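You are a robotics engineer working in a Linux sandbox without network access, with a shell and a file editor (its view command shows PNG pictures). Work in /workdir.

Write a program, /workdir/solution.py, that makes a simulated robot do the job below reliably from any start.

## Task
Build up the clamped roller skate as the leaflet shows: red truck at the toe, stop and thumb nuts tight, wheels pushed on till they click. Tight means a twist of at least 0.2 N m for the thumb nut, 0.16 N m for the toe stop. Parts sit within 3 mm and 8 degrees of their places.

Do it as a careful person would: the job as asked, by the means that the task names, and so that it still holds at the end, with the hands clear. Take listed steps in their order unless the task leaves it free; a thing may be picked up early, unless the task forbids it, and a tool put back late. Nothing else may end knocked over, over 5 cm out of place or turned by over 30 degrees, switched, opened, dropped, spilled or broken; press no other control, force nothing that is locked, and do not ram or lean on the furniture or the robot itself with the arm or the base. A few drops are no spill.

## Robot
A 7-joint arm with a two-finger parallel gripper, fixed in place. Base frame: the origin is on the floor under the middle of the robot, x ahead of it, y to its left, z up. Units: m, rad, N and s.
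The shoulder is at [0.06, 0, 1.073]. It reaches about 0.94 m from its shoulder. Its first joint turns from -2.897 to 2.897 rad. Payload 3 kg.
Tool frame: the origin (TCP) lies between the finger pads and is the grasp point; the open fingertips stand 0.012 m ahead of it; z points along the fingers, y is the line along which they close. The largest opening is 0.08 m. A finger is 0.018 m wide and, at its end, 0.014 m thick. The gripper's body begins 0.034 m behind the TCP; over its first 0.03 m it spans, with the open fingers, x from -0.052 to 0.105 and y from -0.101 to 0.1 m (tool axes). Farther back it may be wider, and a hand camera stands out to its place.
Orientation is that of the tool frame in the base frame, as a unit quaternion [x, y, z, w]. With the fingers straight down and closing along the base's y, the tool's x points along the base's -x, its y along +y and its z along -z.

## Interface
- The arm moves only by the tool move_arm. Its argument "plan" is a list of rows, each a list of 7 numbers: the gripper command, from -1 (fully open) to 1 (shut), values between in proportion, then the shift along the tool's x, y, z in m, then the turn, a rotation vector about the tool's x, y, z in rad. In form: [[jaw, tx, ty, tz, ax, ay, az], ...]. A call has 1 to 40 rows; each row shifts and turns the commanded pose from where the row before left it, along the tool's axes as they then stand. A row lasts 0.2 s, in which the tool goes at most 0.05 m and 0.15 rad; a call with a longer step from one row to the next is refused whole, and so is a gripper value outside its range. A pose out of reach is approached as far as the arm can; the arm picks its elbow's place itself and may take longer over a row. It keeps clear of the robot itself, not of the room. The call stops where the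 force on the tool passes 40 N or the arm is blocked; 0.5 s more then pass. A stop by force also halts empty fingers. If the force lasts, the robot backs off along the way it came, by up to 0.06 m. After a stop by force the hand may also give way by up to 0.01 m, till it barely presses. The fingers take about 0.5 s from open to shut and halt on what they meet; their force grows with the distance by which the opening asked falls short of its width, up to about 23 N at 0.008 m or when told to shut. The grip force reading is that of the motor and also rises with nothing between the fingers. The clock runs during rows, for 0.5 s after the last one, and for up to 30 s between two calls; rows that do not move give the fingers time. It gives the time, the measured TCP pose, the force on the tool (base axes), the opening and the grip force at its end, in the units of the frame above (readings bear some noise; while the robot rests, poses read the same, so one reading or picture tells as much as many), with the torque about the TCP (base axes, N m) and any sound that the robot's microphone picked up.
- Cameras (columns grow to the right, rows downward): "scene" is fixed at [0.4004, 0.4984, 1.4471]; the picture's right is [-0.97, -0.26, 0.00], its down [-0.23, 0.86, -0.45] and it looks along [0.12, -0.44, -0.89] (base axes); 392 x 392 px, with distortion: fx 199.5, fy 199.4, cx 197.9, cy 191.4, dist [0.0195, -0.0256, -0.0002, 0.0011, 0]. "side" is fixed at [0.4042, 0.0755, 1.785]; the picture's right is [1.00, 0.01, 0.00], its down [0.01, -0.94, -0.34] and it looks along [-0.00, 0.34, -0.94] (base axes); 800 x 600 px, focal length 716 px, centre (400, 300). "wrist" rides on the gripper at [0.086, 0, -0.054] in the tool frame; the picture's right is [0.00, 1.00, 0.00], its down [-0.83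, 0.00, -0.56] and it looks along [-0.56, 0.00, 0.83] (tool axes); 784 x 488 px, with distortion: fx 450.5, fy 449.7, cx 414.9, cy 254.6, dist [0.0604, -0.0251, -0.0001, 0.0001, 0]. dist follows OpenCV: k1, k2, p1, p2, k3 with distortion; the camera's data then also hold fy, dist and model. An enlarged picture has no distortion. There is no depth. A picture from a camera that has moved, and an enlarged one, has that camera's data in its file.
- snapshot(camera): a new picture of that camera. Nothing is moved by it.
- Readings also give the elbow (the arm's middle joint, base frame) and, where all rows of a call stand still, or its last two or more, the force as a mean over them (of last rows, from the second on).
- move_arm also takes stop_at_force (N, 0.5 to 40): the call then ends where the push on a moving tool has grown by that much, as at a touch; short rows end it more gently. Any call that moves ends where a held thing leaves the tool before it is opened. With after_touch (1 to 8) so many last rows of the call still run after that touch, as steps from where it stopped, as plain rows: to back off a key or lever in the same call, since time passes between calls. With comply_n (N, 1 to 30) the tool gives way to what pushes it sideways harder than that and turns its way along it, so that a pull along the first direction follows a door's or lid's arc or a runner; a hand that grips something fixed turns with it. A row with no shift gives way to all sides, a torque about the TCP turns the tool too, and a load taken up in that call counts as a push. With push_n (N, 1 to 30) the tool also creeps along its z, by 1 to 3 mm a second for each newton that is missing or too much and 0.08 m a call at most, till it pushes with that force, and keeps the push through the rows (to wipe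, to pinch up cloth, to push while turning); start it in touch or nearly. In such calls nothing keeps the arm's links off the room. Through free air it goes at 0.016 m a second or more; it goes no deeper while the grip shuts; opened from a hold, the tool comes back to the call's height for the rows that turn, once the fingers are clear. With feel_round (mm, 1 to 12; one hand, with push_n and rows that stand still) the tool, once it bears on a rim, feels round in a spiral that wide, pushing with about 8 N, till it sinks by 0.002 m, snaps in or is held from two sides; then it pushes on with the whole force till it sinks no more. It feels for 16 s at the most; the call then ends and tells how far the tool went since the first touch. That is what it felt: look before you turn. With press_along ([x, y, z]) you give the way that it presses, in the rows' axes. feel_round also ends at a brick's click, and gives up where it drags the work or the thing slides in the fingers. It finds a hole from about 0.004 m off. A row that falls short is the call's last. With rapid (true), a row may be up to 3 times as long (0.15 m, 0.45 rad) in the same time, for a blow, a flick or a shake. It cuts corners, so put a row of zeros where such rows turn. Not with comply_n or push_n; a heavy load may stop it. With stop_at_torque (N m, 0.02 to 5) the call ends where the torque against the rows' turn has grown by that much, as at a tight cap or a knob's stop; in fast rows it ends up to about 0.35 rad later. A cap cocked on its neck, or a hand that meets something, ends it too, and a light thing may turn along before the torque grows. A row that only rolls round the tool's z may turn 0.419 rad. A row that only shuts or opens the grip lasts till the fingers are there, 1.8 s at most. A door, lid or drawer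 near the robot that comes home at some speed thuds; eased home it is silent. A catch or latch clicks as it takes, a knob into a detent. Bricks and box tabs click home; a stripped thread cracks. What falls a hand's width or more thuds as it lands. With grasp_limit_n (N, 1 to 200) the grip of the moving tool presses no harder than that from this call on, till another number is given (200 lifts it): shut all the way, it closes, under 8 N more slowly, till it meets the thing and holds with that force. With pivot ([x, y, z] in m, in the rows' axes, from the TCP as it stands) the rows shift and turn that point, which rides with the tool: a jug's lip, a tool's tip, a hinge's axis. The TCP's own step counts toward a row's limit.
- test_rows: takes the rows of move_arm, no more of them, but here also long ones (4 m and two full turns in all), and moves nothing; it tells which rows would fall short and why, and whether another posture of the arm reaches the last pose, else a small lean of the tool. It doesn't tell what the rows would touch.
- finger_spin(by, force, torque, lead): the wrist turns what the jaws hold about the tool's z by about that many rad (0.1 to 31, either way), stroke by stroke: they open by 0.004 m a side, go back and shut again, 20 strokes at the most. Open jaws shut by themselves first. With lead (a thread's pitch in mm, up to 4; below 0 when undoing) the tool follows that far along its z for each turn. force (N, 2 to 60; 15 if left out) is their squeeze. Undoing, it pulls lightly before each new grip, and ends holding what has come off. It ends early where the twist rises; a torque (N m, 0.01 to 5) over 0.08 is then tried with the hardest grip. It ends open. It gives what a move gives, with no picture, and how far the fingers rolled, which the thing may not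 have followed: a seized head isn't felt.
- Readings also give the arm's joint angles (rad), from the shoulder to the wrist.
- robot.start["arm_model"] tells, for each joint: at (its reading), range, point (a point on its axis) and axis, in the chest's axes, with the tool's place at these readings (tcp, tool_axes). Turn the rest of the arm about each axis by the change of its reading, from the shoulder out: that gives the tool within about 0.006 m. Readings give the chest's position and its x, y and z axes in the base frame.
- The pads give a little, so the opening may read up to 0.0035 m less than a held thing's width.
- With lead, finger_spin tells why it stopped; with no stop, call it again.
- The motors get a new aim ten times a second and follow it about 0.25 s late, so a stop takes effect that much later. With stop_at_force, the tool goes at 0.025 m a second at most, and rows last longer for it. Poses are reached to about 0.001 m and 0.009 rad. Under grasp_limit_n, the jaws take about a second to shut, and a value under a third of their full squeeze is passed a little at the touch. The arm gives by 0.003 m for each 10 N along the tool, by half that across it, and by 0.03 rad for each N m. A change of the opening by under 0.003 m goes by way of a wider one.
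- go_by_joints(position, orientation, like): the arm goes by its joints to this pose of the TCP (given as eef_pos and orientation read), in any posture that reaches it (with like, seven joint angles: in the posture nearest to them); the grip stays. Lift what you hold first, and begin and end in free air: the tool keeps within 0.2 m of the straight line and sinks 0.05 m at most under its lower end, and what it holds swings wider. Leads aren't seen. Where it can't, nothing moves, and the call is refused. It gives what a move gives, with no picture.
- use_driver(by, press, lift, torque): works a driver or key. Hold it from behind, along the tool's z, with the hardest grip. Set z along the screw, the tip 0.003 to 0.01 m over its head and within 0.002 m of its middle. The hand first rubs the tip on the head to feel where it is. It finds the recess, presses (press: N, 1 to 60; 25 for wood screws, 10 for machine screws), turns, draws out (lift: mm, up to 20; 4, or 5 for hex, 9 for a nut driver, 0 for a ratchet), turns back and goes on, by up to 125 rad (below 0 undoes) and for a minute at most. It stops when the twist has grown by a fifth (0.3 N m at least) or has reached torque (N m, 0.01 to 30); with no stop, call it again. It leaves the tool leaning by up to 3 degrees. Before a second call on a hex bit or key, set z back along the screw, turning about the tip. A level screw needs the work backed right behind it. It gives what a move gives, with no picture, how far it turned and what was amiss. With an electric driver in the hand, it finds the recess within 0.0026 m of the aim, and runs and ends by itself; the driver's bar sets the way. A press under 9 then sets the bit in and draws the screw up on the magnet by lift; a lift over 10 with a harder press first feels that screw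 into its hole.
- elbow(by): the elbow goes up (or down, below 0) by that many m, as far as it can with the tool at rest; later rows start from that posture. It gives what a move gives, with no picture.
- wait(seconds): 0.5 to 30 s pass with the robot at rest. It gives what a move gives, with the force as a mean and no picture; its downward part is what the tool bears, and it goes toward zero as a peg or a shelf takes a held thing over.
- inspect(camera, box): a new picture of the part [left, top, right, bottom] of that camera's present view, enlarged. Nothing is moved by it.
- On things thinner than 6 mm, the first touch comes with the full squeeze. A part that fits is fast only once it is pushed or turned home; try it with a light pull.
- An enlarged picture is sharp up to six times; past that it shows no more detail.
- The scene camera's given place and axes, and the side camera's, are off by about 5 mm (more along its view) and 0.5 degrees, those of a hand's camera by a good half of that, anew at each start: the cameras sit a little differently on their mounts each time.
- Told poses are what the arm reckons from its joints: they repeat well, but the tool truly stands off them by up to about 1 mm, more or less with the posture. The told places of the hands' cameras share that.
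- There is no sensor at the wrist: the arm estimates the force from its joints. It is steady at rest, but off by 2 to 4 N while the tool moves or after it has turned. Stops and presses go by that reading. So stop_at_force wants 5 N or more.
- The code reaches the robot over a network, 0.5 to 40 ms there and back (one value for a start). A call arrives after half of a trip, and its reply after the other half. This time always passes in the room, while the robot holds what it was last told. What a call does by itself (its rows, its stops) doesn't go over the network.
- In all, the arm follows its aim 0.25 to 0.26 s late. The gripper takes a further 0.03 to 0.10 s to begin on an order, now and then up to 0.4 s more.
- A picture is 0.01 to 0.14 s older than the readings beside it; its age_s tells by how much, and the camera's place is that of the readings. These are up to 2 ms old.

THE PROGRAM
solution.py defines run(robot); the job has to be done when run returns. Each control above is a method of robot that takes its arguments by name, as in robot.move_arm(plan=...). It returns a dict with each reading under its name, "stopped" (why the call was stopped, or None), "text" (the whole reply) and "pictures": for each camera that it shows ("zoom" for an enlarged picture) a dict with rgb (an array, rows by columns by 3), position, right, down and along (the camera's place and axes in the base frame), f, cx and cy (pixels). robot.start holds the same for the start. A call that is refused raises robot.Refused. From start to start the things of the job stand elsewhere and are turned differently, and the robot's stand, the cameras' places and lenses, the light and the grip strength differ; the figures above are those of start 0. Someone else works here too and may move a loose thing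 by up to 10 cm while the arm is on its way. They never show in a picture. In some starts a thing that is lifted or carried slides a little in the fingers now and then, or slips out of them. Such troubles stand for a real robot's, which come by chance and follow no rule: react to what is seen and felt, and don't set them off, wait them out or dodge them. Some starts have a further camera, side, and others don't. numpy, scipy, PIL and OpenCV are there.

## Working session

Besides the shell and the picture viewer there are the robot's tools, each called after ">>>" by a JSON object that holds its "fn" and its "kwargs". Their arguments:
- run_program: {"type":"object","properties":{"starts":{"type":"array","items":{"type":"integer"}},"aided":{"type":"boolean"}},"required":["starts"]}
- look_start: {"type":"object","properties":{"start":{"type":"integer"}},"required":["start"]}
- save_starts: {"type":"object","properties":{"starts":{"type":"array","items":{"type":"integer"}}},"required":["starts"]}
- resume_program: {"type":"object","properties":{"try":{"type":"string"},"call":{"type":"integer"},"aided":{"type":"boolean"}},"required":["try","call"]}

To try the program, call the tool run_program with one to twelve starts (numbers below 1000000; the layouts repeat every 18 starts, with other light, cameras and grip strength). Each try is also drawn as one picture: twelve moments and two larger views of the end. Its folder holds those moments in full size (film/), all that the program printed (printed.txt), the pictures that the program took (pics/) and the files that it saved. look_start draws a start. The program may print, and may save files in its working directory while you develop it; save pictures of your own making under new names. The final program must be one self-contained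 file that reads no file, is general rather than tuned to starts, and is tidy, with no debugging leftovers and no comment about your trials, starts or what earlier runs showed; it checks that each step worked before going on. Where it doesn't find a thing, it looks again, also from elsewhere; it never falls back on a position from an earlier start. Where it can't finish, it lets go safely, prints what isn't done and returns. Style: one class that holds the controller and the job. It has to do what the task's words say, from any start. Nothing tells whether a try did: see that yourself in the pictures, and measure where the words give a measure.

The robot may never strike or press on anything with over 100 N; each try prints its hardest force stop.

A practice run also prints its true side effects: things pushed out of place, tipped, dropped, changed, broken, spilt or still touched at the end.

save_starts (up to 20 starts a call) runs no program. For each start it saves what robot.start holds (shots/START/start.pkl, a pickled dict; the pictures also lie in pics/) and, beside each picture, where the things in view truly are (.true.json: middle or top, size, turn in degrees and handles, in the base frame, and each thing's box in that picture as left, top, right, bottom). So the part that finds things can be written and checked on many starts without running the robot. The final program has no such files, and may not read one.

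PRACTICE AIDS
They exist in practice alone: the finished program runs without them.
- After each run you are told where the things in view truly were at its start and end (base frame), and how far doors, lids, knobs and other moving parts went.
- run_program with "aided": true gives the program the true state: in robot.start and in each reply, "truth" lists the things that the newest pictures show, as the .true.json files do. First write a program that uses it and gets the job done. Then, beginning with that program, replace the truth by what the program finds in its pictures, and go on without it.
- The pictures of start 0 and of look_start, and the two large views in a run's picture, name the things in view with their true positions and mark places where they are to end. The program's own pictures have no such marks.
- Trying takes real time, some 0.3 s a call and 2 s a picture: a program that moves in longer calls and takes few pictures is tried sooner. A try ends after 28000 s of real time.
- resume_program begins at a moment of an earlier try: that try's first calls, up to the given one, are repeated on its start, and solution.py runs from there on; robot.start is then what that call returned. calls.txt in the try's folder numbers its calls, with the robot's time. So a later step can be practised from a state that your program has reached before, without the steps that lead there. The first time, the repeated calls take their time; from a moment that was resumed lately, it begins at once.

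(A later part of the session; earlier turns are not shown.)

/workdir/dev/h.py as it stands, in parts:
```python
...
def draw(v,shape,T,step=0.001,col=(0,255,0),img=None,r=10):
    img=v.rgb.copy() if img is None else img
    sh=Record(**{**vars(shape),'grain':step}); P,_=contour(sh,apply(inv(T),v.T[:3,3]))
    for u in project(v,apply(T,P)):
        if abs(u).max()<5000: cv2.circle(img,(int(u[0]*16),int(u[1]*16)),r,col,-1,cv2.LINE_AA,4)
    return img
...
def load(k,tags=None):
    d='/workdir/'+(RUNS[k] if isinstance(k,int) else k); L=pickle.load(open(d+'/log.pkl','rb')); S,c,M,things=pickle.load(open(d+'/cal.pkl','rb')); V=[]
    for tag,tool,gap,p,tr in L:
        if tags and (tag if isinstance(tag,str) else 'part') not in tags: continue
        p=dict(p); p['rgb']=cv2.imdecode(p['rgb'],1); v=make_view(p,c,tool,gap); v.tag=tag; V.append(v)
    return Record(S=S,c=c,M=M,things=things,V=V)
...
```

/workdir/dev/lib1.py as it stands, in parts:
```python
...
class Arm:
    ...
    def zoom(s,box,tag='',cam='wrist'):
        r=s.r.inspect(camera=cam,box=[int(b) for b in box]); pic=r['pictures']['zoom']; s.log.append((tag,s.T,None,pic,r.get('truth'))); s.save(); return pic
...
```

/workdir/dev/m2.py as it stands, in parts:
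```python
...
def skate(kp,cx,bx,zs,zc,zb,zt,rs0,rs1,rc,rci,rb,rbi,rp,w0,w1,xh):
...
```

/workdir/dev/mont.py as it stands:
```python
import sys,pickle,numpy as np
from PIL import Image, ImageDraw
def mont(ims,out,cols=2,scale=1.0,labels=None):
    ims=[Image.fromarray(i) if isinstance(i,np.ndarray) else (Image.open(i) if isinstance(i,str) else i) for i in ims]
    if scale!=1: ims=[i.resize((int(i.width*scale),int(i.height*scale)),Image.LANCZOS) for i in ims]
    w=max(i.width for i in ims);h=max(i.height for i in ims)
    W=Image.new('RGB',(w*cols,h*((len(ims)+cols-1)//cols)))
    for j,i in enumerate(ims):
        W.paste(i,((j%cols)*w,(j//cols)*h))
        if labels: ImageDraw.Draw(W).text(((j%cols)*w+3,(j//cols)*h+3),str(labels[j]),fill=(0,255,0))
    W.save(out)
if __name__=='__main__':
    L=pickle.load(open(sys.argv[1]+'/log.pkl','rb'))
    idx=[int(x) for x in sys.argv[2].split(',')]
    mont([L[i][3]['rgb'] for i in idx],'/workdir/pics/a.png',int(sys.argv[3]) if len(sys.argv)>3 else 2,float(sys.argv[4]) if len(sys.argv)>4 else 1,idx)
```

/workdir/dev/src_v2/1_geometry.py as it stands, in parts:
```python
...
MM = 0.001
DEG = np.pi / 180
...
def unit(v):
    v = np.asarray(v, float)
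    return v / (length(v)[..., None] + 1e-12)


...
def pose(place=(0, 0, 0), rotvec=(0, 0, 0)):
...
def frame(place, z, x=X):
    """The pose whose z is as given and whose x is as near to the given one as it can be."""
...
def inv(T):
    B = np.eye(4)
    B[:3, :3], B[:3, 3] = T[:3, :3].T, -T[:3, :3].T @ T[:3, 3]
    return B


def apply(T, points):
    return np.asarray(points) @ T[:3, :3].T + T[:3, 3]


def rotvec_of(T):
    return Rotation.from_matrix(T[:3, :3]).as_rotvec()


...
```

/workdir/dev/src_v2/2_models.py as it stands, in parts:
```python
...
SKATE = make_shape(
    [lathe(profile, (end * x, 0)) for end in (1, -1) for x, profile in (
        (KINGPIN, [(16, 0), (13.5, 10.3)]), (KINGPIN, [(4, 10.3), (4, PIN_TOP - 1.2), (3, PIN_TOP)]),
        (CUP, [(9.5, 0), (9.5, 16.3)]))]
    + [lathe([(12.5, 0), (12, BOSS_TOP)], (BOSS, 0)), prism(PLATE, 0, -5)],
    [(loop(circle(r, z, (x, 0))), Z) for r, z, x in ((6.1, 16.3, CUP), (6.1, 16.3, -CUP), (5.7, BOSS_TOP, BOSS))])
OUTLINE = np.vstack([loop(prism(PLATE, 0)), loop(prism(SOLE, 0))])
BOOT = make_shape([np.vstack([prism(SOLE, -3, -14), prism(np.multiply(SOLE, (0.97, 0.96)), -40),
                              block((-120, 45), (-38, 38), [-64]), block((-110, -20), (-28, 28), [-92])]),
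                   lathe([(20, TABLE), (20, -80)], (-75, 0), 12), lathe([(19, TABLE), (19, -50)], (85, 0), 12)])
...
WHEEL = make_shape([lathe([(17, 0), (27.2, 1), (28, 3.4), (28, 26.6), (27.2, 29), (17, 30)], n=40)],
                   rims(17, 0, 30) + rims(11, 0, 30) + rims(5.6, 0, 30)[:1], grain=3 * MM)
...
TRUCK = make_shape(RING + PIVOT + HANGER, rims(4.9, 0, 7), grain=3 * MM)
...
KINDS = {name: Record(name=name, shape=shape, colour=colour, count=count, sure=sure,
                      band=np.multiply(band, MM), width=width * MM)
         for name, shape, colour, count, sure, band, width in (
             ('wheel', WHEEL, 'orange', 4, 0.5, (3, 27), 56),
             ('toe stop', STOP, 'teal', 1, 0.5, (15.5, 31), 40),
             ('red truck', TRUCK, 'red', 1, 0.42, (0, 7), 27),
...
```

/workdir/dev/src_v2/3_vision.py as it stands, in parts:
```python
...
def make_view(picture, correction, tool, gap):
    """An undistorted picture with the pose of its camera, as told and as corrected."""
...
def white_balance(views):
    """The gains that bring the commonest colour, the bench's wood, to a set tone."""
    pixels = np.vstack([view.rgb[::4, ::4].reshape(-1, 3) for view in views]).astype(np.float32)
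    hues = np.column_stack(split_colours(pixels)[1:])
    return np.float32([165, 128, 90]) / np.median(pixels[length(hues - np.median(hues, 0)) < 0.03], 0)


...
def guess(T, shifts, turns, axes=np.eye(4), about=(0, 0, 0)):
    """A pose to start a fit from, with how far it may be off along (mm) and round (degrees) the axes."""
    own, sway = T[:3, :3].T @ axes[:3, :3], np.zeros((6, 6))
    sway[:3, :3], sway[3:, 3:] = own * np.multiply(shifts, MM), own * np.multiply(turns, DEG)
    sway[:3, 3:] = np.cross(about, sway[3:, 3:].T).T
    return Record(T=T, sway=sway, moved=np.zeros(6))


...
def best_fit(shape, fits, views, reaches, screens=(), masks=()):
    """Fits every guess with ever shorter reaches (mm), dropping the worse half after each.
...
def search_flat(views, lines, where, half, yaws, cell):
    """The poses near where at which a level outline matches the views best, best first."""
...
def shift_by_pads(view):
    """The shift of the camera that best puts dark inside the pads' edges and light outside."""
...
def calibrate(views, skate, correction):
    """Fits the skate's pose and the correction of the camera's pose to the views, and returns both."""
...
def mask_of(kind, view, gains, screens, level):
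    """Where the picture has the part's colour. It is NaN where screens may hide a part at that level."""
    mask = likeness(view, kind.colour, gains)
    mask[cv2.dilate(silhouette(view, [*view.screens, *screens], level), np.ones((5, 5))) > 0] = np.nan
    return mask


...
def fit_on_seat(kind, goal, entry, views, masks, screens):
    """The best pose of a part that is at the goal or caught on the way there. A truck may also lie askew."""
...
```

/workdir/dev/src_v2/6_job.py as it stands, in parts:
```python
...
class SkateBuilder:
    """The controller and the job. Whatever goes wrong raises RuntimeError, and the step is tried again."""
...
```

```bash
cd /workdir && cat src/3_vision.py | head -c 29000
```

```text
# --------------------------------------------------------------------------------------- pictures

def make_view(picture, correction, tool, gap):
    """An undistorted picture with the pose of its camera, as told and as corrected."""
    K = np.array([[picture['f'], 0, picture['cx'] - 0.5],
                  [0, picture.get('fy', picture['f']), picture['cy'] - 0.5], [0, 0, 1]])
    rgb, border = np.ascontiguousarray(picture['rgb'], np.uint8), 3
    if picture.get('dist') is not None:
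        maps = cv2.initUndistortRectifyMap(K, np.array(picture['dist'], float), None, K, rgb.shape[1::-1], cv2.CV_32FC1)
        rgb, border = cv2.remap(rgb, *maps, cv2.INTER_CUBIC, borderMode=cv2.BORDER_REPLICATE), 12
    told = frame(picture['position'], picture['along'], picture['right'])
    return Record(focal=K.diagonal()[:2], middle=K[:2, 2], size=np.array(rgb.shape[1::-1]), rgb=rgb, blurs={},
                  border=border, told=told, T=told @ correction, tool=tool, screens=fingers(tool, gap))


def project(view, points):
    c = (np.asarray(points) - view.T[:3, 3]) @ view.T[:3, :3]
    return c[..., :2] / np.maximum(c[..., 2:], 1e-3) * view.focal + view.middle


def inside(view, uv):
    return ((uv > view.border) & (uv < view.size - 1 - view.border)).all(-1)


def sample(image, uv):
    uv = uv.astype(np.float32)
    return cv2.remap(image, uv[..., 0], uv[..., 1], cv2.INTER_LINEAR, borderMode=cv2.BORDER_REPLICATE)


def blur(image, sigma):
    return cv2.GaussianBlur(image.astype(np.float32), (0, 0), sigma)


def split_colours(rgb):
    """Brightness, red against blue, and green against both."""
    r, g, b = np.moveaxis(rgb, -1, 0)
    return (r + g + b) / 3, (r - b) / (r + g + b + 40), (2 * g - r - b) / (r + g + b + 40)


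def tones(view, level=0):
    """The picture that edges are sought in, each level blurred twice as much as the one before."""
    if level not in view.blurs:
        light, warm, green = split_colours(blur(view.rgb, 0.9 * 2 ** level))
        view.blurs[level] = np.dstack([0.3 * np.sqrt(light + 4), 3 * warm, 2 * green])
    return view.blurs[level]


def silhouette(view, things, level=0.0):
    """Where the things, as (shape, pose), cover the picture with pieces that rise above the level."""
    mask = np.zeros(view.size[::-1], np.uint8)
    for shape, T in things:
        for piece in shape.pieces:
            points = apply(T, piece.corners if piece.radius < 0.1 else shape.skin)
            points = points[apply(inv(view.T), points)[:, 2] > 0.02]
            if len(points) and points[:, 2].max() > level:
                cv2.fillConvexPoly(mask, cv2.convexHull(np.rint(project(view, points)).astype(np.int32)), 1)
    return mask


def ramp(x, zero, one):
    return np.clip((x - zero) / (one - zero), 0, 1)


def white_balance(views):
    """The gains that bring the commonest colour, the bench's wood, to a set tone."""
    pixels = np.vstack([view.rgb[::4, ::4].reshape(-1, 3) for view in views]).astype(np.float32)
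    hues = np.column_stack(split_colours(pixels)[1:])
    return np.float32([165, 128, 90]) / np.median(pixels[length(hues - np.median(hues, 0)) < 0.03], 0)


def likeness(view, colour, gains):
    """How much each pixel looks like the colour, from 0 to 1."""
    light, warm, green = split_colours(blur(view.rgb, max(0.9, view.focal[0] / 1200)) * gains)
    if colour == 'blue':
        return ramp(warm, 0.02, -0.06) * ramp(green, 0, -0.04)
    if colour == 'teal':
        return ramp(warm, 0.04, -0.04) * ramp(green, 0.03, 0.07)
    if colour == 'yellow':
        return ramp(warm, 0.12, 0.2) * ramp(green, 0.03, 0.07)
    if colour == 'orange':
        return ramp(warm, 0.25, 0.32) * ramp(green, -0.06, -0.1) * ramp(green + 0.6 * warm, -0.03, 0.03)
    if colour == 'red':
        return ramp(green, -0.08, -0.14) * ramp(green + 0.6 * warm, 0.03, -0.03)
    plain = ramp(abs(green), 0.06, 0.03) * ramp(warm, -0.06, -0.02)
    if colour == 'black':
        return plain * ramp(light + 300 * warm, 125, 95) * ramp(warm, 0.24, 0.18)
    grey = plain * ramp(warm + light / 4000, 0.21, 0.14) * ramp(light, 35, 60) * ramp(green, -0.03, -0.012)
    return np.maximum(grey, ramp(view.rgb.min(2).astype(np.float32), 215, 235))


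# ---------------------------------------------------------------------------------- fitting shapes

def find_edges(view, uv, normal, reach):
    """How far along each normal the likeliest step in the picture lies (px), and how high it is."""
    level = int(np.clip(np.log2(reach / 4), 0, 3))
    s, gap = np.linspace(-1, 1, 21) * reach, 1.2 * 2 ** level
    line, across = uv[:, None] + normal[:, None] * s[:, None], normal[:, None] * gap
    image = tones(view, level)
    g = length(sample(image, line + across) - sample(image, line - across))
    peak = (g[:, 1:-1] >= g[:, :-2]) & (g[:, 1:-1] >= g[:, 2:])
    k = np.argmax(peak * np.sqrt(g[:, 1:-1]) * np.exp(-0.7 * (s[1:-1] / reach) ** 2), 1) + 1
    i = np.arange(len(uv))
    a, b, c = g[i, k - 1], g[i, k], g[i, k + 1]
    fine = np.clip(0.5 * (a - c) / np.minimum(a - 2 * b + c, -1e-6), -0.5, 0.5)
    return s[k] + fine * (s[1] - s[0]), b * peak[i, k - 1]


def edge_errors(shape, T, view, reach, screens):
    """The offsets (m) of the picture's edges from those of the shape at T, and their derivatives
    by a shift and turn of the shape and of the camera, each in its own frame."""
    eye = view.T[:3, 3]
    local, runs = contour(shape, apply(inv(T), eye))
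    points = apply(T, local)
    uv = project(view, points)
    seen = inside(view, uv)
    for other, at in screens:
        if seen.any():
            seen[seen] = ~hides(other, at, points[seen], eye)
    if seen.sum() < 5:
        return None
    local, runs, points, uv = local[seen], runs[seen], points[seen], uv[seen]
    normal = unit(project(view, points + runs @ T[:3, :3].T * 1e-4) - uv)[:, ::-1] * [1, -1]
    c = apply(inv(view.T), points)
    scale = view.focal[0] / c[:, 2]
    reach_px = max(2.5, reach * scale.mean())
    offset, height = find_edges(view, uv, normal, reach_px)
    slope = np.column_stack([normal, -(normal * c[:, :2]).sum(1) / c[:, 2]])
    own = slope @ view.T[:3, :3].T @ T[:3, :3]
    strength, spread = ramp(height, 0.04, 0.22), 0.7 if reach > 2.5 * MM else 0.4
    return Record(offset=offset / scale, weight=strength / (1 + (offset / (spread * reach_px)) ** 2) ** 2,
                  by_shape=np.hstack([own, cross(local, own)]), by_camera=-np.hstack([slope, cross(c, slope)]),
                  support=strength * np.exp(-(offset / max(1.0, 0.3 * reach_px)) ** 2))


def guess(T, shifts, turns, axes=np.eye(4), about=(0, 0, 0)):
    """A pose to start a fit from, with how far it may be off along (mm) and round (degrees) the axes."""
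    own, sway = T[:3, :3].T @ axes[:3, :3], np.zeros((6, 6))
    sway[:3, :3], sway[3:, 3:] = own * np.multiply(shifts, MM), own * np.multiply(turns, DEG)
    sway[:3, 3:] = np.cross(about, sway[3:, 3:].T).T
    return Record(T=T, sway=sway, moved=np.zeros(6))


def fit_step(shape, fit, views, reach, screens):
    """Scores a fit by the edges that the pictures bear out, and moves it toward them within its sway."""
    normal, pull, support = np.eye(6), -fit.moved, [np.zeros(5)]
    for view, hiding in zip(views, screens):
        e = edge_errors(shape, fit.T, view, reach, hiding)
        if e:
            J = e.by_shape @ fit.sway
            weight = e.weight / (2 * (0.2 * MM + reach / 6) ** 2)
            normal, pull = normal + J.T @ (J * weight[:, None]), pull + J.T @ (weight * e.offset)
            support.append(e.support)
    change, support = np.linalg.solve(normal, pull), np.concatenate(support)
    step = fit.sway @ change
    fit.T, fit.moved = fit.T @ pose(step[:3], step[3:]), fit.moved + change
    fit.score, fit.merit, fit.seen = support.mean(), (support - 0.25).sum(), len(support) - 5


def colour_inside(shape, T, view, mask):
    """The mask's sum over the shape's silhouette and the silhouette's known area, in square mm."""
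    corners = [np.rint(project(view, apply(T, piece.corners))).clip(-2000, 2000).astype(np.int32) for piece in shape.pieces]
    low, high = np.vstack(corners).min(0).clip(0), np.vstack(corners).max(0).clip(0) + 1
    part = mask[low[1]:high[1], low[0]:high[0]]
    if not part.size:
        return np.zeros(2)
    cover = np.zeros(part.shape, np.uint8)
    for uv in corners:
        cv2.fillConvexPoly(cover, cv2.convexHull(uv - low), 1)
    values = part[(cover > 0) & np.isfinite(part)]
    return np.array([values.sum(), len(values)]) * (length(T[:3, 3] - view.T[:3, 3]) / view.focal[0] / MM) ** 2


def best_fit(shape, fits, views, reaches, screens=(), masks=()):
    """Fits every guess with ever shorter reaches (mm), dropping the worse half after each.
    With masks of the shape's colour, covering that colour counts too."""
    around = apply(fits[0].T, shape.centre) + block(*[(-1, 0, 1)] * 3) / MM * (shape.radius + 10 * MM)
    screens = [[s for s in [*view.screens, *screens] if may_hide(*s, around, view.T[:3, 3])] for view in views]
    for n, reach in enumerate(reaches):
        for fit in fits:
            fit_step(shape, fit, views, reach * MM, screens)
            if n and masks:
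                total, area = sum(colour_inside(shape, fit.T, view, mask) for view, mask in zip(views, masks))
                fit.colour = total / (area + 1)
                fit.merit += (total - 0.4 * area) / (4 * shape.grain / MM)
        fits = sorted(fits, key=lambda fit: -fit.merit)[:max(3, len(fits) // 2) if n else None]
    return fits[0]


def search_flat(views, lines, where, half, yaws, cell):
    """The poses near where at which a level outline matches the views best, best first."""
    n = fft.next_fast_len(int(2 * (half + length(lines).max()) / cell))
    ticks = (np.arange(2 * n) - n + 0.5) * cell / 2
    grid = apply(where, np.stack([*np.meshgrid(ticks, ticks), np.zeros((2 * n, 2 * n))], -1))
    field = np.zeros((n, n), np.complex64)
    for view in views:
        uv = project(view, grid)
        down, right = np.gradient(sample(tones(view), uv), axis=(0, 1))
        edge = ((right + 1j * down) ** 2).sum(-1) * inside(view, uv)
        edge /= abs(edge) + 0.003
        field += cv2.resize(blur(np.dstack([edge.real, edge.imag]), 1.5), (n, n), interpolation=cv2.INTER_AREA) @ [1, 1j]
    spectrum, (points, runs) = fft.fft2(field), along_lines(lines, cell / 2)
    points, runs = points[:, :2] @ [1, 1j], runs[:, :2] @ [1, 1j]
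    spots = ticks[::2] + cell / 4
    best, best_yaw = np.full((n, n), -1.0), np.zeros((n, n))
    for yaw in yaws:
        at, kernel = points * np.exp(1j * yaw) / cell, np.zeros((n, n), np.complex64)
        np.add.at(kernel, (np.rint(at.imag).astype(int), np.rint(at.real).astype(int)), -(runs * np.exp(1j * yaw)) ** 2)
        score = fft.ifft2(spectrum * fft.fft2(kernel).conj()).real / len(points) / len(views)
        best_yaw[score > best] = yaw
        best = np.maximum(best, score)
    best[np.maximum.outer(abs(spots), abs(spots)) > half] = -1
    return [where @ pose([spots[c], spots[r], 0], Z * best_yaw[r, c]) for r, c in peaks(best, 5, -1)]


def peaks(field, apart, least):
    """The rows and columns of the field's local maxima above least, highest first."""
    rows, cols = np.nonzero((field == cv2.dilate(field, np.ones((apart, apart)))) & (field > least))
    return [(rows[k], cols[k]) for k in np.argsort(-field[rows, cols])[:40]]


def shift_by_pads(view):
    """The shift of the camera that best puts dark inside the pads' edges and light outside."""
    points, runs = along_lines(PAD_LINES, 1.5 * MM)
    outward = np.where(abs(runs[:, 2:]) > 0.5, np.sign(points[:, 1:2]) * Y, Z) * 0.4 * MM
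    shifts = block(np.arange(-9, 9, 0.6), np.arange(-9, 9, 0.6), np.arange(-14, 14.5))
    light, contrast = tones(view)[..., 0].copy(), 1
    for side in (1, -1):
        c = apply(inv(view.told) @ view.tool, points + side * outward) - shifts[:, None]
        contrast = contrast * sample(light, c[..., :2] / c[..., 2:] * view.focal + view.middle) ** side
    return shifts[np.argmax(np.sqrt((contrast - 1).clip(0)).sum(1))]


def calibrate(views, skate, correction):
    """Fits the skate's pose and the correction of the camera's pose to the views, and returns both."""
    error = np.r_[correction[:3, 3], rotvec_of(correction)]
    prior = np.diag((0.3 * MM / np.array([1, 1, 1, 1e-5, 1e-5, 1, 0.005, 0.005, 0.005, 0.006, 0.006, 0.006])) ** 2)
    for reach in np.geomspace(12, 0.7, 24) * MM:
        normal, pull = prior.copy(), -prior @ np.r_[np.zeros(6), error]
        for view in views:
            view.T = view.told @ pose(error[:3], error[3:])
            for e, moves in ((edge_errors(SKATE, skate, view, reach, view.screens), 1),
                             (edge_errors(PAD_EDGES, view.tool, view, min(reach / 2, 1.5 * MM), []), 0)):
                if e:
                    J = np.hstack([e.by_shape * moves, e.by_camera])
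                    normal += 0.05 * J.T @ (J * e.weight[:, None])
                    pull += 0.05 * J.T @ (e.weight * e.offset)
        change = np.linalg.solve(normal, pull)
        skate, error = skate @ pose(change[:3], Z * change[5]), error + change[6:]
    return skate, pose(error[:3], error[3:])


# ------------------------------------------------------------------------------ finding loose parts

def mask_of(kind, view, gains, screens, level):
    """Where the picture has the part's colour. It is NaN where screens may hide a part at that level."""
    mask = likeness(view, kind.colour, gains)
    mask[cv2.dilate(silhouette(view, [*view.screens, *screens], level), np.ones((5, 5))) > 0] = np.nan
    return mask


def change_of(view, earlier):
    """Where the picture differs from an earlier one taken from the same place."""
    rays = np.dstack([*np.meshgrid(*map(np.arange, view.size)), np.ones(view.size[::-1])])
    rays[..., :2] = (rays[..., :2] - view.middle) / view.focal
    before = sample(tones(earlier, 1), project(earlier, apply(view.T, 0.3 * rays)))
    return np.float32(ramp(length(tones(view, 1) - before), 0.15, 0.35))


def spots_of(views, masks, plane, radius):
    """Places on the plane where most pictures show a patch of about that radius in their masks."""
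    cell = 3
    grid = apply(plane, block(np.arange(-210, 330, cell), np.arange(-540, 540, cell), [0])).reshape(180, -1, 3)
    votes, count = 0, 1
    for view, mask in zip(views, masks):
        uv = project(view, grid)
        flat = np.where(inside(view, uv), sample(mask, uv), np.nan)
        votes, count = votes + np.nan_to_num(flat), count + ~np.isnan(flat)
    share, sigma = votes / count * (count > 2), radius / MM / cell / 2
    field = blur(share, sigma) - 0.8 * blur(share, 3 * sigma)
    return [grid[k] for k in peaks(field, int(3 * sigma) | 1, max(0.04, field.max() / 4))]


def outlines_of(shape):
    """Evenly spread directions, and 64 points on the shape's edges as they show from each."""
    if not hasattr(shape, 'outlines'):
        k = np.arange(150)
        rise = 1 - (2 * k + 1) / len(k)
        ways = np.column_stack([np.sqrt(1 - rise ** 2) * np.cos(2.4 * k), np.sqrt(1 - rise ** 2) * np.sin(2.4 * k), rise])
        edges = [np.hstack(contour(shape, shape.centre + 0.3 * way)) for way in ways]
        edges = np.float32([e[np.linspace(0, len(e) - 1, 64).astype(int)] for e in edges])
        shape.outlines = ways, edges[..., :3] - np.float32(shape.centre), edges[..., 3:]
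    return shape.outlines


def patch_of(view, mask, centre, half):
    """A square round centre as the view shows it, at two pixels to the millimetre. Gives its pose,
    its distance, and side by side the edges that run in each of six directions and the mask."""
    T = frame(centre, centre - view.T[:3, 3], view.T[:3, 0])
    ticks = np.arange(-half, half, 0.5 * MM)
    uv = project(view, apply(T, np.stack([*np.meshgrid(ticks, ticks), np.zeros((len(ticks),) * 2)], -1)))
    far, known = length(centre - view.T[:3, 3]), inside(view, uv)
    down, right = np.gradient(sample(tones(view, int(view.focal[0] * MM / far > 4)), uv), axis=(0, 1))
    edge = ((right + 1j * down) ** 2).sum(-1) * known
    edge /= abs(edge) + 0.003
    layers = [(-2 * (edge * np.exp(-1j * k * np.pi / 3)).real - abs(edge)).clip(0) for k in range(6)]
    return T, far, np.hstack([*layers, np.nan_to_num(np.where(known, sample(mask, uv), np.nan), nan=0.3)])


def rough_poses(shape, centre, views, masks, floor, spread):
    """Poses near centre that suit the views' edges and masks, found by many random climbs."""
    dice, (ways, edges, runs) = np.random.default_rng(0), outlines_of(shape)
    half, many = shape.radius + 3 * spread, 3 if shape is TRUCK else 1
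    skin = np.float32(dice.permutation(shape.skin[abs(shape.skin[:, 1]) < 40 * MM])[:32] - shape.centre)
    patches = [patch_of(view, mask, centre, half) for view, mask in zip(views, masks)]
    places, turns = dice.normal(0, spread, (2000 * many, 3)), Rotation.random(2000 * many, dice)
    for keep, size in zip((160, 130, 110, 90, 70, 60, 50, 40, 30, 20, 14, 8), np.geomspace(3, 0.7, 12)):
        R = turns.as_matrix().astype(np.float32)
        score = -30 * (floor - centre[2] - places[:, 2] - (R[:, 2] @ skin.T).min(1)).clip(0)
        for T, far, layers in patches:
            own, side = R.transpose(0, 2, 1) @ np.float32(T[:3, :3]), len(layers)
            k = np.argmin(own[..., 2] @ ways.T, 1)
            c = np.concatenate([edges[k] @ own, skin @ own], 1) + np.float32(places @ T[:3, :3])[:, None]
            uv = ((c[..., :2] / (1 + c[..., 2:] / np.float32(far)) + np.float32(half)) * 2000).clip(0, side - 1)
            x, y = np.moveaxis(runs[k] @ own[..., :2], -1, 0)
            uv[:, :64, 0] += np.rint(np.arctan2(y, x) * (6 / np.pi)).astype(int) % 6 * side
            uv[:, 64:, 0] += 6 * side
            seen = sample(blur(layers, 1.6 * size), uv)
            score += (np.tanh(seen[:, :64] * (1 + 1.5 * size)).mean(1) + 0.7 * seen[:, 64:].mean(1)) / len(views)
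        score = score.reshape(-1, 10)
        best = (np.arange(len(score)) * 10 + score.argmax(1))[np.argsort(-score.max(1))[:keep * many]].repeat(10)
        jolt = dice.normal(0, size * MM, (len(best), 6)) * (np.arange(len(best)) % 10 > 0)[:, None]
        places = places[best] + 0.6 * jolt[:, :3]
        turns = Rotation.from_rotvec(jolt[:, 3:] / min(shape.radius * 0.7, 20 * MM)) * turns[best]
    return [pose(centre + place, turn) @ pose(-shape.centre) for place, turn in zip(places[::10], turns.as_rotvec()[::10])]


def fit_part(kind, centre, views, masks, screens, floor, known=()):
    """The best pose of a part near centre, trying the known poses and those turned over too."""
    shape = kind.shape
    poses = rough_poses(shape, centre, views, masks, floor, 2 * MM + shape.radius / 10)
    poses += [*known, *(T @ pose(Z * kind.band.sum(), Y * np.pi) for T in poses[:2])]
    poses = [T for T in poses if apply(T, shape.corners)[:, 2].min() > floor - 6 * MM] or poses
    fit = best_fit(shape, [guess(T, 4, 12, about=shape.centre) for T in poses], views,
                   [2.5, 2.5, 2, 2, 1.5, 1.5, 1.2, 1.2], screens, masks)
    if shape is TRUCK:
        return fit
    ends = [frame(middle, way * np.sign(fit.T[2, 2])) @ pose(-Z * kind.band.mean())
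            for middle in [apply(fit.T, Z * kind.band.mean())] for way in (Z, -Z)] * int(abs(fit.T[2, 2]) > 0.97)
    fits = [guess(T, 3, 0.5) for T in ends] + [guess(T, 3, 5) for T in (fit.T, fit.T @ pose(Z * kind.band.sum(), Y * np.pi))]
    return best_fit(shape, fits, views, [2, 1.5, 1.2, 1.2], screens, masks)


def right_way_round(kind, T, views, before):
    """Of the two poses of a part whose ends are shaped alike, the one with z up or toward a wheel's
    dark cap. Where the views do not show a wheel's faces well, it is taken to point as in the pose before."""
    vote = T[2, 2] if kind.shape is WASHER or kind.shape is BARREL else 0.02 * T[:3, 2] @ before[:3, 2] * (kind.shape is WHEEL)
    for view, (z, sign) in product(views, ((0, -1), (30, 1)) * (kind.shape is WHEEL)):
        facing = unit(apply(inv(T), view.T[:3, 3]) - Z * z * MM)[2] * sign
        hub, rim = (project(view, apply(T, circle(r, z))) for r in (8.5, 14))
        if facing > 0.3 and inside(view, rim).mean() > 0.6:
            vote += (facing - 0.3) * sign * (0.4 - np.median(sample(view.rgb, hub[None])) / (np.median(sample(view.rgb, rim[None])) + 1))
    return T if vote >= 0 else T @ pose(Z * kind.band.sum(), Y * np.pi)


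def middle_of(part):
    return apply(part.T, part.kind.shape.centre)


def make_part(kind, T, score=1.0):
    """A part at T. lead is how far it must be drawn before it is free."""
    return Record(kind=kind, T=T, score=score, lead=np.zeros(3))


def find_parts(kind, count, views, masks, screens, floor, parts, known, spots, trust):
    """Makes the parts of a kind up to count, seeking first in the known poses and then at the spots.
    trust tells how much a sighting counts at a place."""
    shape = kind.shape
    for T, centre in [(T, apply(T, shape.centre)) for T in known] + [(None, spot) for spot in spots]:
        sure = [middle_of(part) for part in parts if part.score > kind.sure]
        if len(sure) >= count:
            break
        showing = [(view, mask) for view, mask in zip(views, masks) if inside(view, project(view, centre))
                   and np.isfinite(sample(mask, project(view, centre)[None, None]))]
        if len(showing) < 2 or any(length(centre - other) < shape.radius for other in sure):
            continue
        near, own = zip(*sorted(showing, key=lambda pair: length(pair[0].T[:3, 3] - centre))[:3])
        fit = (fit_part(kind, centre, near, own, screens, floor) if T is None else
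               best_fit(shape, [guess(T, 1.5, 2)], near, [3, 2, 1.5, 1.2], screens, own))
        part = make_part(kind, fit.T, fit.score * trust(apply(fit.T, shape.centre)))
        twins = [other for other in parts if length(middle_of(other) - middle_of(part)) < shape.radius]
        if fit.score > 0.2 and fit.colour > 0.4 and all(other.score < part.score for other in twins):
            parts = [other for other in parts if not any(other is twin for twin in twins)] + [part]
    return sorted(parts, key=lambda part: -part.score)[:count]


def find_furniture(views, skate):
    """The poses of the left and the right parts board and of the leaflet."""
    screens, found = [(BOOT, skate), (SKATE, skate)], []
    for side in (1, -1):
        where = skate @ pose(np.array([0, side * 205, TABLE + 8]) * MM)
        poses = search_flat(views, BOARD_OUTLINE, where, 0.08, np.arange(-30, 31, 1.5) * DEG, 2.5 * MM)
        found.append(best_fit(BOARD, [guess(T, (5, 5, 0.3), (0, 0, 2)) for T in poses[:3]], views, [5, 3, 2, 2], screens))
    where = skate @ pose(np.array([230, 0, TABLE + 3]) * MM)
    poses = search_flat(views, block([0], (-210, 210), [0])[None], where, 0.1, np.arange(-20, 21) * DEG, 2.5 * MM)
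    fits = [guess(T @ pose([0, y * MM, -3 * MM]), (5, 20, 0.5), (0, 0, 2)) for T in poses[:3] for y in range(-60, 61, 20)]
    return [*found, best_fit(LEAFLET, fits, views, [15, 10, 6, 4, 3, 2], screens)]


def homes_of(shape, boards):
    """The poses in which the boards hold parts of that shape."""
    homes = []
    for board, inward in zip(boards, (-1, 1)):
        if shape is WASHER:
            homes += [board @ pose(place) for place in block([25], (0, 55 * inward), [10])]
        if shape is WHEEL:
            homes += [board @ frame(place + Y * inward * 15 * MM, -inward * Y) for place in block([-121], (-40, 40), [28])]
        if shape is TRUCK:
            homes += [board @ pose(np.array([85, 0, 20]) * MM)]
    return homes


def fit_held(kind, held, view):
    """The pose of a part in the fingers. Since it was at held it may have slid, or turned as the pads shut."""
    shape, truck, shifty = kind.shape, kind.shape is TRUCK, kind.shape is TRUCK or kind.shape is CONE
    axis, down = np.array([27, 0, 18]) * MM, unit(Z - view.tool[2, :3]) * [1, 0, 1]

    def fit_from(pitches, rolls, slides, shifts, turns):
        fits = []
        for pitch, roll, slide in product(pitches, rolls, slides):
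            H = pose(slide) @ PAD @ turned(Y * pitch * DEG) @ inv(PAD) @ held @ pose(axis, Y * roll * DEG) @ pose(-axis)
            fits.append(guess(view.tool @ H, shifts, turns, view.tool, apply(inv(H), PAD[:3, 3])))
        return best_fit(shape, fits, [view], [3, 2.5, 2, 1.5, 1.2, 1, 1, 0.7])

    fit = fit_from([0], [0], np.outer((0, 3, 6, 9), down) * MM, (1, 0.4, 2), (2, 4 if shifty else 1.5, 2))
    if fit.score < (0.5 if shifty else 0.25):
        wide = fit_from(range(-30, 31, 10), range(-24, 25, 8) if truck else [0], block((-4, 0, 4), [0], (0, 5)), (3, 0.5, 3), 6)
        if wide.score > fit.score + 0.1 and wide.merit > fit.merit:
            return wide
    return fit


def fit_on_seat(kind, goal, entry, views, masks, screens):
    """The best pose of a part that is at the goal or caught on the way there. A truck may also lie askew."""
    shape, reaches = kind.shape, [2.5, 2.5, 2, 1.5, 1.5, 1, 1]
    fits = [guess(goal @ pose(Z * way), (0.8, 0.8, 2), 3) for way in np.arange(MM, entry + 3 * MM, 3 * MM)]
    fit = best_fit(shape, fits, views, reaches, screens, masks)
    if shape is TRUCK and fit.score < 0.35:
        turns = product((-12, 0, 12), (-9, 0), (-18, -6, 6, 18))
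        tilted = best_fit(shape, [guess(goal @ pose(Z * 4 * MM, np.multiply(turn, DEG)), 2, 6) for turn in turns],
                          views, [4, 3, *reaches], screens, masks)
        askew = fit_part(kind, apply(goal, shape.centre), views, masks, screens, goal[2, 3] - 30 * MM, [tilted.T])
        return askew if askew.score > 0.35 and askew.colour > 0.7 else fit
    return fit
```

```bash
cd /workdir && grep -h "check WHEEL" runs/03[0-6]*/log.txt | awk '{print $4,$5}' | sort | awk '{printf "%s/%s ", $1,$2}' | fold -w 200; echo; grep -h "check " runs/03[0-6]*/log.txt | awk '{print $3,$4,$5}' | python3 -c "
import sys,collections,numpy as np
d=collections.defaultdict(list)
for l in sys.stdin:
    k,s,c=l.split(); d[k].append((float(s[1:]),float(c[1:])))
for k,v in d.items():
    v=np.array(v); print(k,len(v),np.sort(v[:,0])[:8],np.median(v[:,0]),np.sort(v[:,1])[:8],np.median(v[:,1]))
"; cat runs/037_start10814/pics/775_zoom.json
```

```text
s0.07/c0.03 s0.09/c0.00 s0.09/c0.00 s0.09/c0.00 s0.09/c0.00 s0.10/c0.00 s0.10/c0.00 s0.10/c0.00 s0.10/c0.00 s0.10/c0.00 s0.10/c0.00 s0.10/c0.00 s0.11/c0.00 s0.11/c0.00 s0.11/c0.00 s0.11/c0.00 s0.11/c0
.00 s0.11/c0.00 s0.11/c0.00 s0.11/c0.00 s0.12/c0.00 s0.12/c0.00 s0.13/c0.08 s0.15/c0.00 s0.15/c0.00 s0.16/c0.00 s0.20/c0.00 s0.29/c0.77 s0.36/c0.78 s0.42/c0.81 s0.46/c0.80 s0.50/c0.79 s0.53/c0.84 s0.5
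5/c0.81 s0.55/c0.87 s0.59/c0.79 s0.60/c0.82 s0.60/c0.83 s0.62/c0.80 s0.62/c0.81 s0.62/c0.81 s0.62/c0.83 s0.62/c0.83 s0.63/c0.80 s0.63/c0.83 s0.63/c0.83 s0.64/c0.78 s0.64/c0.83 s0.64/c0.83 s0.64/c0.83 
s0.64/c0.84 s0.64/c0.86 s0.65/c0.80 s0.65/c0.81 s0.65/c0.82 s0.65/c0.82 s0.65/c0.83 s0.65/c0.83 s0.65/c0.83 s0.65/c0.83 s0.65/c0.84 s0.65/c0.85 s0.65/c0.86 s0.67/c0.79 s0.67/c0.79 s0.67/c0.80 s0.67/c0
.81 s0.67/c0.81 s0.67/c0.83 s0.67/c0.83 s0.67/c0.83 s0.67/c0.84 s0.68/c0.78 s0.68/c0.81 s0.68/c0.82 s0.68/c0.82 s0.68/c0.82 s0.68/c0.82 s0.68/c0.83 s0.68/c0.83 s0.68/c0.83 s0.68/c0.84 s0.69/c0.79 s0.6
9/c0.79 s0.69/c0.82 s0.69/c0.83 s0.70/c0.80 s0.70/c0.80 s0.70/c0.81 s0.70/c0.82 s0.71/c0.79 s0.71/c0.79 s0.71/c0.79 s0.71/c0.79 s0.71/c0.79 s0.71/c0.81 s0.72/c0.81 s0.73/c0.79 s0.73/c0.80 s0.73/c0.80 
s0.73/c0.80 s0.73/c0.80 s0.73/c0.83 s0.73/c0.83 s0.74/c0.79 s0.74/c0.79 s0.74/c0.79 s0.74/c0.80 s0.74/c0.81 s0.74/c0.81 s0.74/c0.82 s0.74/c0.82 s0.75/c0.79 s0.75/c0.79 s0.75/c0.80 s0.75/c0.81 s0.76/c0
.81 s0.77/c0.78 s0.77/c0.80 s0.77/c0.81 s0.77/c0.81 s0.77/c0.81 s0.77/c0.81 s0.78/c0.80 s0.78/c0.80 s0.78/c0.80 s0.78/c0.81 s0.79/c0.79 s0.79/c0.80 s0.79/c0.80 s0.79/c0.81 s0.80/c0.79 s0.80/c0.80 s0.8
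0/c0.81 s0.81/c0.80 s0.82/c0.81 
STOP 41 [0.07 0.08 0.08 0.08 0.09 0.09 0.09 0.09] 0.47 [0. 0. 0. 0. 0. 0. 0. 0.] 0.96
WASHER 127 [0.1  0.11 0.12 0.12 0.15 0.16 0.16 0.18] 0.68 [0.2  0.2  0.21 0.23 0.23 0.24 0.63 0.76] 0.9
BARREL 65 [0.13 0.14 0.14 0.16 0.17 0.2  0.22 0.51] 0.76 [0.   0.   0.   0.   0.   0.   0.   0.86] 0.92
TRUCK 86 [0.13 0.13 0.14 0.14 0.15 0.16 0.16 0.16] 0.43 [0.   0.   0.   0.   0.   0.01 0.01 0.01] 0.78
CONE 69 [0.12 0.12 0.13 0.15 0.16 0.16 0.16 0.16] 0.77 [0. 0. 0. 0. 0. 0. 0. 0.] 0.75
NUT 69 [0.15 0.16 0.18 0.18 0.19 0.19 0.21 0.22] 0.52 [0.13 0.15 0.15 0.17 0.17 0.18 0.26 0.44] 0.92
WHEEL 136 [0.07 0.09 0.09 0.09 0.09 0.1  0.1  0.1 ] 0.67 [0. 0. 0. 0. 0. 0. 0. 0.] 0.8
{"position": [0.7712, -0.0689, 1.0734], "right": [0.0001, -1.0, 0.0015], "down": [-0.8248, 0.0007, 0.5655], "along": [-0.5655, -0.0014, -0.8248], "f": 905.6, "cx": 389.7, "cy": 346.7, "age_s": 0.087}
```

```bash
cd /workdir/dev && ls ../runs/037_start10814/pics | grep png | sort -n | head -24 | tr '\n' ' '; cat > w1.py <<'P'
from h import *
import json
run='/workdir/runs/037_start10814/pics/'
def raw(n):
    f=glob.glob(run+f'{n:03d}_[wz]*.json')[0]; p=json.load(open(f)); p['rgb']=cv2.imread(f[:-4]+'png')[...,::-1]; return p
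p0=raw(0); print({k:v for k,v in p0.items() if k!='rgb'})
P
python3 w1.py; ls ../shots | tr '\n' ' '
```

```text
000_scene.png 000_side.png 000_wrist.png 002_wrist.png 005_wrist.png 007_zoom.png 008_zoom.png 009_zoom.png 012_zoom.png 014_zoom.png 017_zoom.png 019_zoom.png 023_wrist.png 026_wrist.png 028_wrist.png 031_wrist.png 033_wrist.png 036_wrist.png 038_wrist.png 041_zoom.png 044_zoom.png 049_zoom.png 058_zoom.png 084_zoom.png {'position': [0.3464, -0.299, 1.2266], 'right': [0.0023, 1.0, -0.0003], 'down': [0.8272, -0.0018, 0.5619], 'along': [0.5619, -0.0015, -0.8272], 'f': 450.5, 'cx': 414.9, 'cy': 254.6, 'fy': 449.7, 'dist': [0.0604, -0.0251, -0.0001, 0.0001, 0], 'model': 'radial', 'age_s': 0.077}
0 1 10 100011 11 12 13 14 15 16 17 18 19 2 20 21 29 3 36 4 47 5 500003 6 7 777777 8 9 9014 
```

>>> {"fn": "save_starts", "kwargs": {"starts": [10814,10815]}}

```text
shots/10814: start.pkl, pics/000_scene.true.json, pics/000_wrist.true.json, pics/000_side.true.json
shots/10815: start.pkl, pics/000_scene.true.json, pics/000_wrist.true.json, pics/000_side.true.json
```

```bash
cd /workdir/dev && cat > w1.py <<'P'
from h import *
import json
run='/workdir/runs/037_start10814/pics/'
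def raw(n):
    f=glob.glob(run+f'{n:03d}_[wz]*.json')[0]; p=json.load(open(f)); p['rgb']=cv2.imread(f[:-4]+'png')[...,::-1]; return p
st=pickle.load(open('/workdir/shots/10814/start.pkl','rb'))
J=SkateBuilder(Record(start=st))
def V(n,gap=.08):
    p=raw(n); told=frame(p['position'],p['along'],p['right']); return make_view(p,J.correction,told@inv(J.mount),gap)
if __name__=='__main__':
    v=V(5); J.correction=pose(shift_by_pads(v)); print(J.correction[:3,3])
    # skate from truth: kingpins at (0.660,-0.128),(0.566,-0.128)
    T=pose([0.613,-0.128,0.882-0.0118]); views=[V(n) for n in (7,12,14,17,19)]; pads=[V(8),V(9)]
    T=search_flat(views, OUTLINE, T, 0.03, np.arange(-8, 9) * DEG, 1.5 * MM)[0]
    T = best_fit(SKATE, [guess(T @ pose(Z * z * MM), 5, (0, 0, 3)) for z in (-6, -2, 2)], views, [4, 3, 2]).T
    J.skate,J.correction=calibrate(views+pads,T,J.correction); print(J.skate,J.correction[:3,3]*1000,rotvec_of(J.correction)/DEG,best_fit(SKATE, [guess(J.skate, 0, 0)], views, [1.5]).score)
    gains=white_balance([V(n) for n in (23,26,28,31,33,36,38)]); print(gains)
    pickle.dump((J.skate,J.correction,gains),open('w1.pkl','wb'))
P
python3 w1.py; cat > w2.py <<'P'
from w1 import *
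J.skate,J.correction,gains=pickle.load(open('w1.pkl','rb'))
scr=[(BOOT,J.skate),(SKATE,J.skate)]+[(s.kind.shape,J.skate@s.T) for s in J.steps[:13] if s is not J.steps[5]]
T0=J.skate@J.steps[5].T; ims=[]
for pair,checks in (((743,745),[(775,777),(779,781)]),((813,815),[(849,851)]),((881,883),[(918,920)])):
    f=best_fit(TRUCK,[guess(T0,1,2)],[V(n) for n in pair],[2.5,2,1.5,1,1],scr); D=inv(T0)@f.T; print(pair,round(f.score,2),D[:3,3]*1000,rotvec_of(D)/DEG)
    for c in checks:
        vs=[V(n) for n in c]; goal=f.T@J.steps[13].T; masks=[mask_of(KINDS['wheel'],v,gains,[],0) for v in vs]
        w=fit_on_seat(KINDS['wheel'],goal,.021,vs,masks,scr+[(TRUCK,f.T)]); D=inv(goal)@w.T; print('  ',c,round(w.score,2),round(w.colour,2),D[:3,3]*1000,rotvec_of(D)/DEG)
        ims.append(np.hstack([draw(v,WHEEL,w.T,img=draw(v,WHEEL,goal,col=(0,0,255))) for v in vs]))
        w=best_fit(WHEEL,[guess(goal,3,4)],vs,[6,5,4,3,2.5,2,1.5,1,1],scr+[(TRUCK,f.T)],masks); D=inv(goal)@w.T; print('    wide',round(w.score,2),round(w.colour,2),D[:3,3]*1000,rotvec_of(D)/DEG)
cv2.imwrite('tmp.png',np.vstack(ims[:2])[...,::-1])
P
python3 w2.py
```

```text
[ 0.002 -0.    -0.007]
[[ 1.     0.005  0.     0.613]
 [-0.005  1.     0.    -0.128]
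 [ 0.     0.     1.     0.868]
 [ 0.     0.     0.     1.   ]] [ 1.646  0.32  -5.644] [ 0.203  0.235 -0.015] 0.6468880255112736
[1.038 0.97  0.957]
(743, 745) 0.41 [0.293 0.145 0.577] [-0.98  -0.016 -0.552]
   (775, 777) 0.65 0.83 [ 0.291 -2.144 -0.079] [ 0.644 -0.057 -0.883]
    wide 0.65 0.83 [ 0.272 -2.026 -0.182] [ 0.681  0.028 -1.794]
   (779, 781) 0.53 0.86 [ 0.461 -2.094 -0.176] [ 0.757 -0.134 -1.003]
    wide 0.57 0.86 [ 0.375 -1.907 -0.327] [ 0.833  0.062 -0.646]
(813, 815) 0.35 [0.608 0.081 0.627] [ 0.186 -0.51  -0.089]
   (849, 851) 0.62 0.86 [ 1.041 -0.634 -0.342] [-0.31   1.356 -0.552]
    wide 0.63 0.86 [ 1.098 -0.605 -0.402] [-0.379  1.267 -0.119]
(881, 883) 0.41 [0.755 0.197 0.174] [-0.296 -1.141 -0.53 ]
   (918, 920) 0.68 0.83 [ 0.807 -1.571 -0.141] [-0.014  0.843 -1.755]
    wide 0.68 0.83 [ 0.839 -1.545 -0.198] [-0.052  0.797 -1.742]
```

```bash
cd /workdir/dev && cat > w3.py <<'P'
from w1 import *
J.skate,J.correction,gains=pickle.load(open('w1.pkl','rb'))
T0=J.skate@J.steps[5].T
def tri(ns):
    A=np.zeros((3,3)); b=np.zeros(3)
    for n in ns:
        T=V(n).told; d=T[:3,:3]@unit([0,-.12,1]); P=np.eye(3)-np.outer(d,d); A+=P; b+=P@T[:3,3]
    return np.linalg.solve(A,b)
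def cen(shape,T): return apply(T,shape.skin[::len(shape.skin)//20]).mean(0)
fs=sorted(int(f.split('/')[-1].split('_')[0]) for f in glob.glob(run+'*zoom.json')); print(fs)
for p in ((743,745),(813,815),(881,883),(952,954)): print('truck',p,(tri(p)-cen(TRUCK,T0))*1000)
for p in ((775,777),(779,781),(849,851),(918,920),(986,989)): print('wheel',p,(tri(p)-cen(WHEEL,T0@J.steps[13].T))*1000)
P
python3 w3.py
```

```text
[7, 8, 9, 12, 14, 17, 19, 41, 44, 49, 58, 84, 87, 89, 91, 96, 109, 111, 130, 132, 137, 148, 164, 166, 168, 170, 175, 186, 202, 204, 206, 208, 213, 223, 239, 241, 243, 246, 250, 257, 273, 275, 277, 280, 284, 295, 308, 310, 313, 315, 319, 330, 333, 346, 348, 366, 368, 372, 380, 396, 398, 400, 402, 406, 417, 432, 434, 436, 439, 443, 452, 468, 470, 472, 474, 478, 488, 502, 504, 506, 508, 512, 524, 526, 543, 546, 550, 560, 575, 577, 579, 581, 586, 596, 622, 624, 626, 629, 633, 645, 647, 664, 666, 671, 677, 688, 690, 694, 705, 739, 741, 743, 745, 747, 749, 753, 763, 775, 777, 779, 781, 813, 815, 817, 819, 823, 834, 837, 849, 851, 881, 883, 885, 887, 891, 903, 906, 918, 920, 952, 954, 956, 958, 962, 972, 975, 986, 989, 1018, 1020, 1022, 1024, 1028, 1037, 1040, 1053, 1055, 1086, 1088, 1090, 1092, 1096, 1109, 1111, 1128, 1130, 1134, 1144, 1156, 1158, 1160, 1162, 1164, 1166, 1170, 1181, 1185, 1197, 1199, 1201, 1203, 1205, 1207, 1211, 1221, 1234, 1236, 1238, 1240, 1242, 1244, 1248, 1259, 1272, 1274]
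truck (743, 745) [ 2.472  0.471 -1.778]
truck (813, 815) [ 2.368  0.21  -0.408]
truck (881, 883) [2.09  1.089 0.874]
truck (952, 954) [2.034 0.555 0.164]
wheel (775, 777) [ 0.375  1.517 -1.177]
wheel (779, 781) [ 0.641  0.4   -2.168]
wheel (849, 851) [ 0.294  1.458 -2.401]
wheel (918, 920) [ 0.944  0.919 -2.601]
wheel (986, 989) [ 0.694  0.737 -3.635]
```

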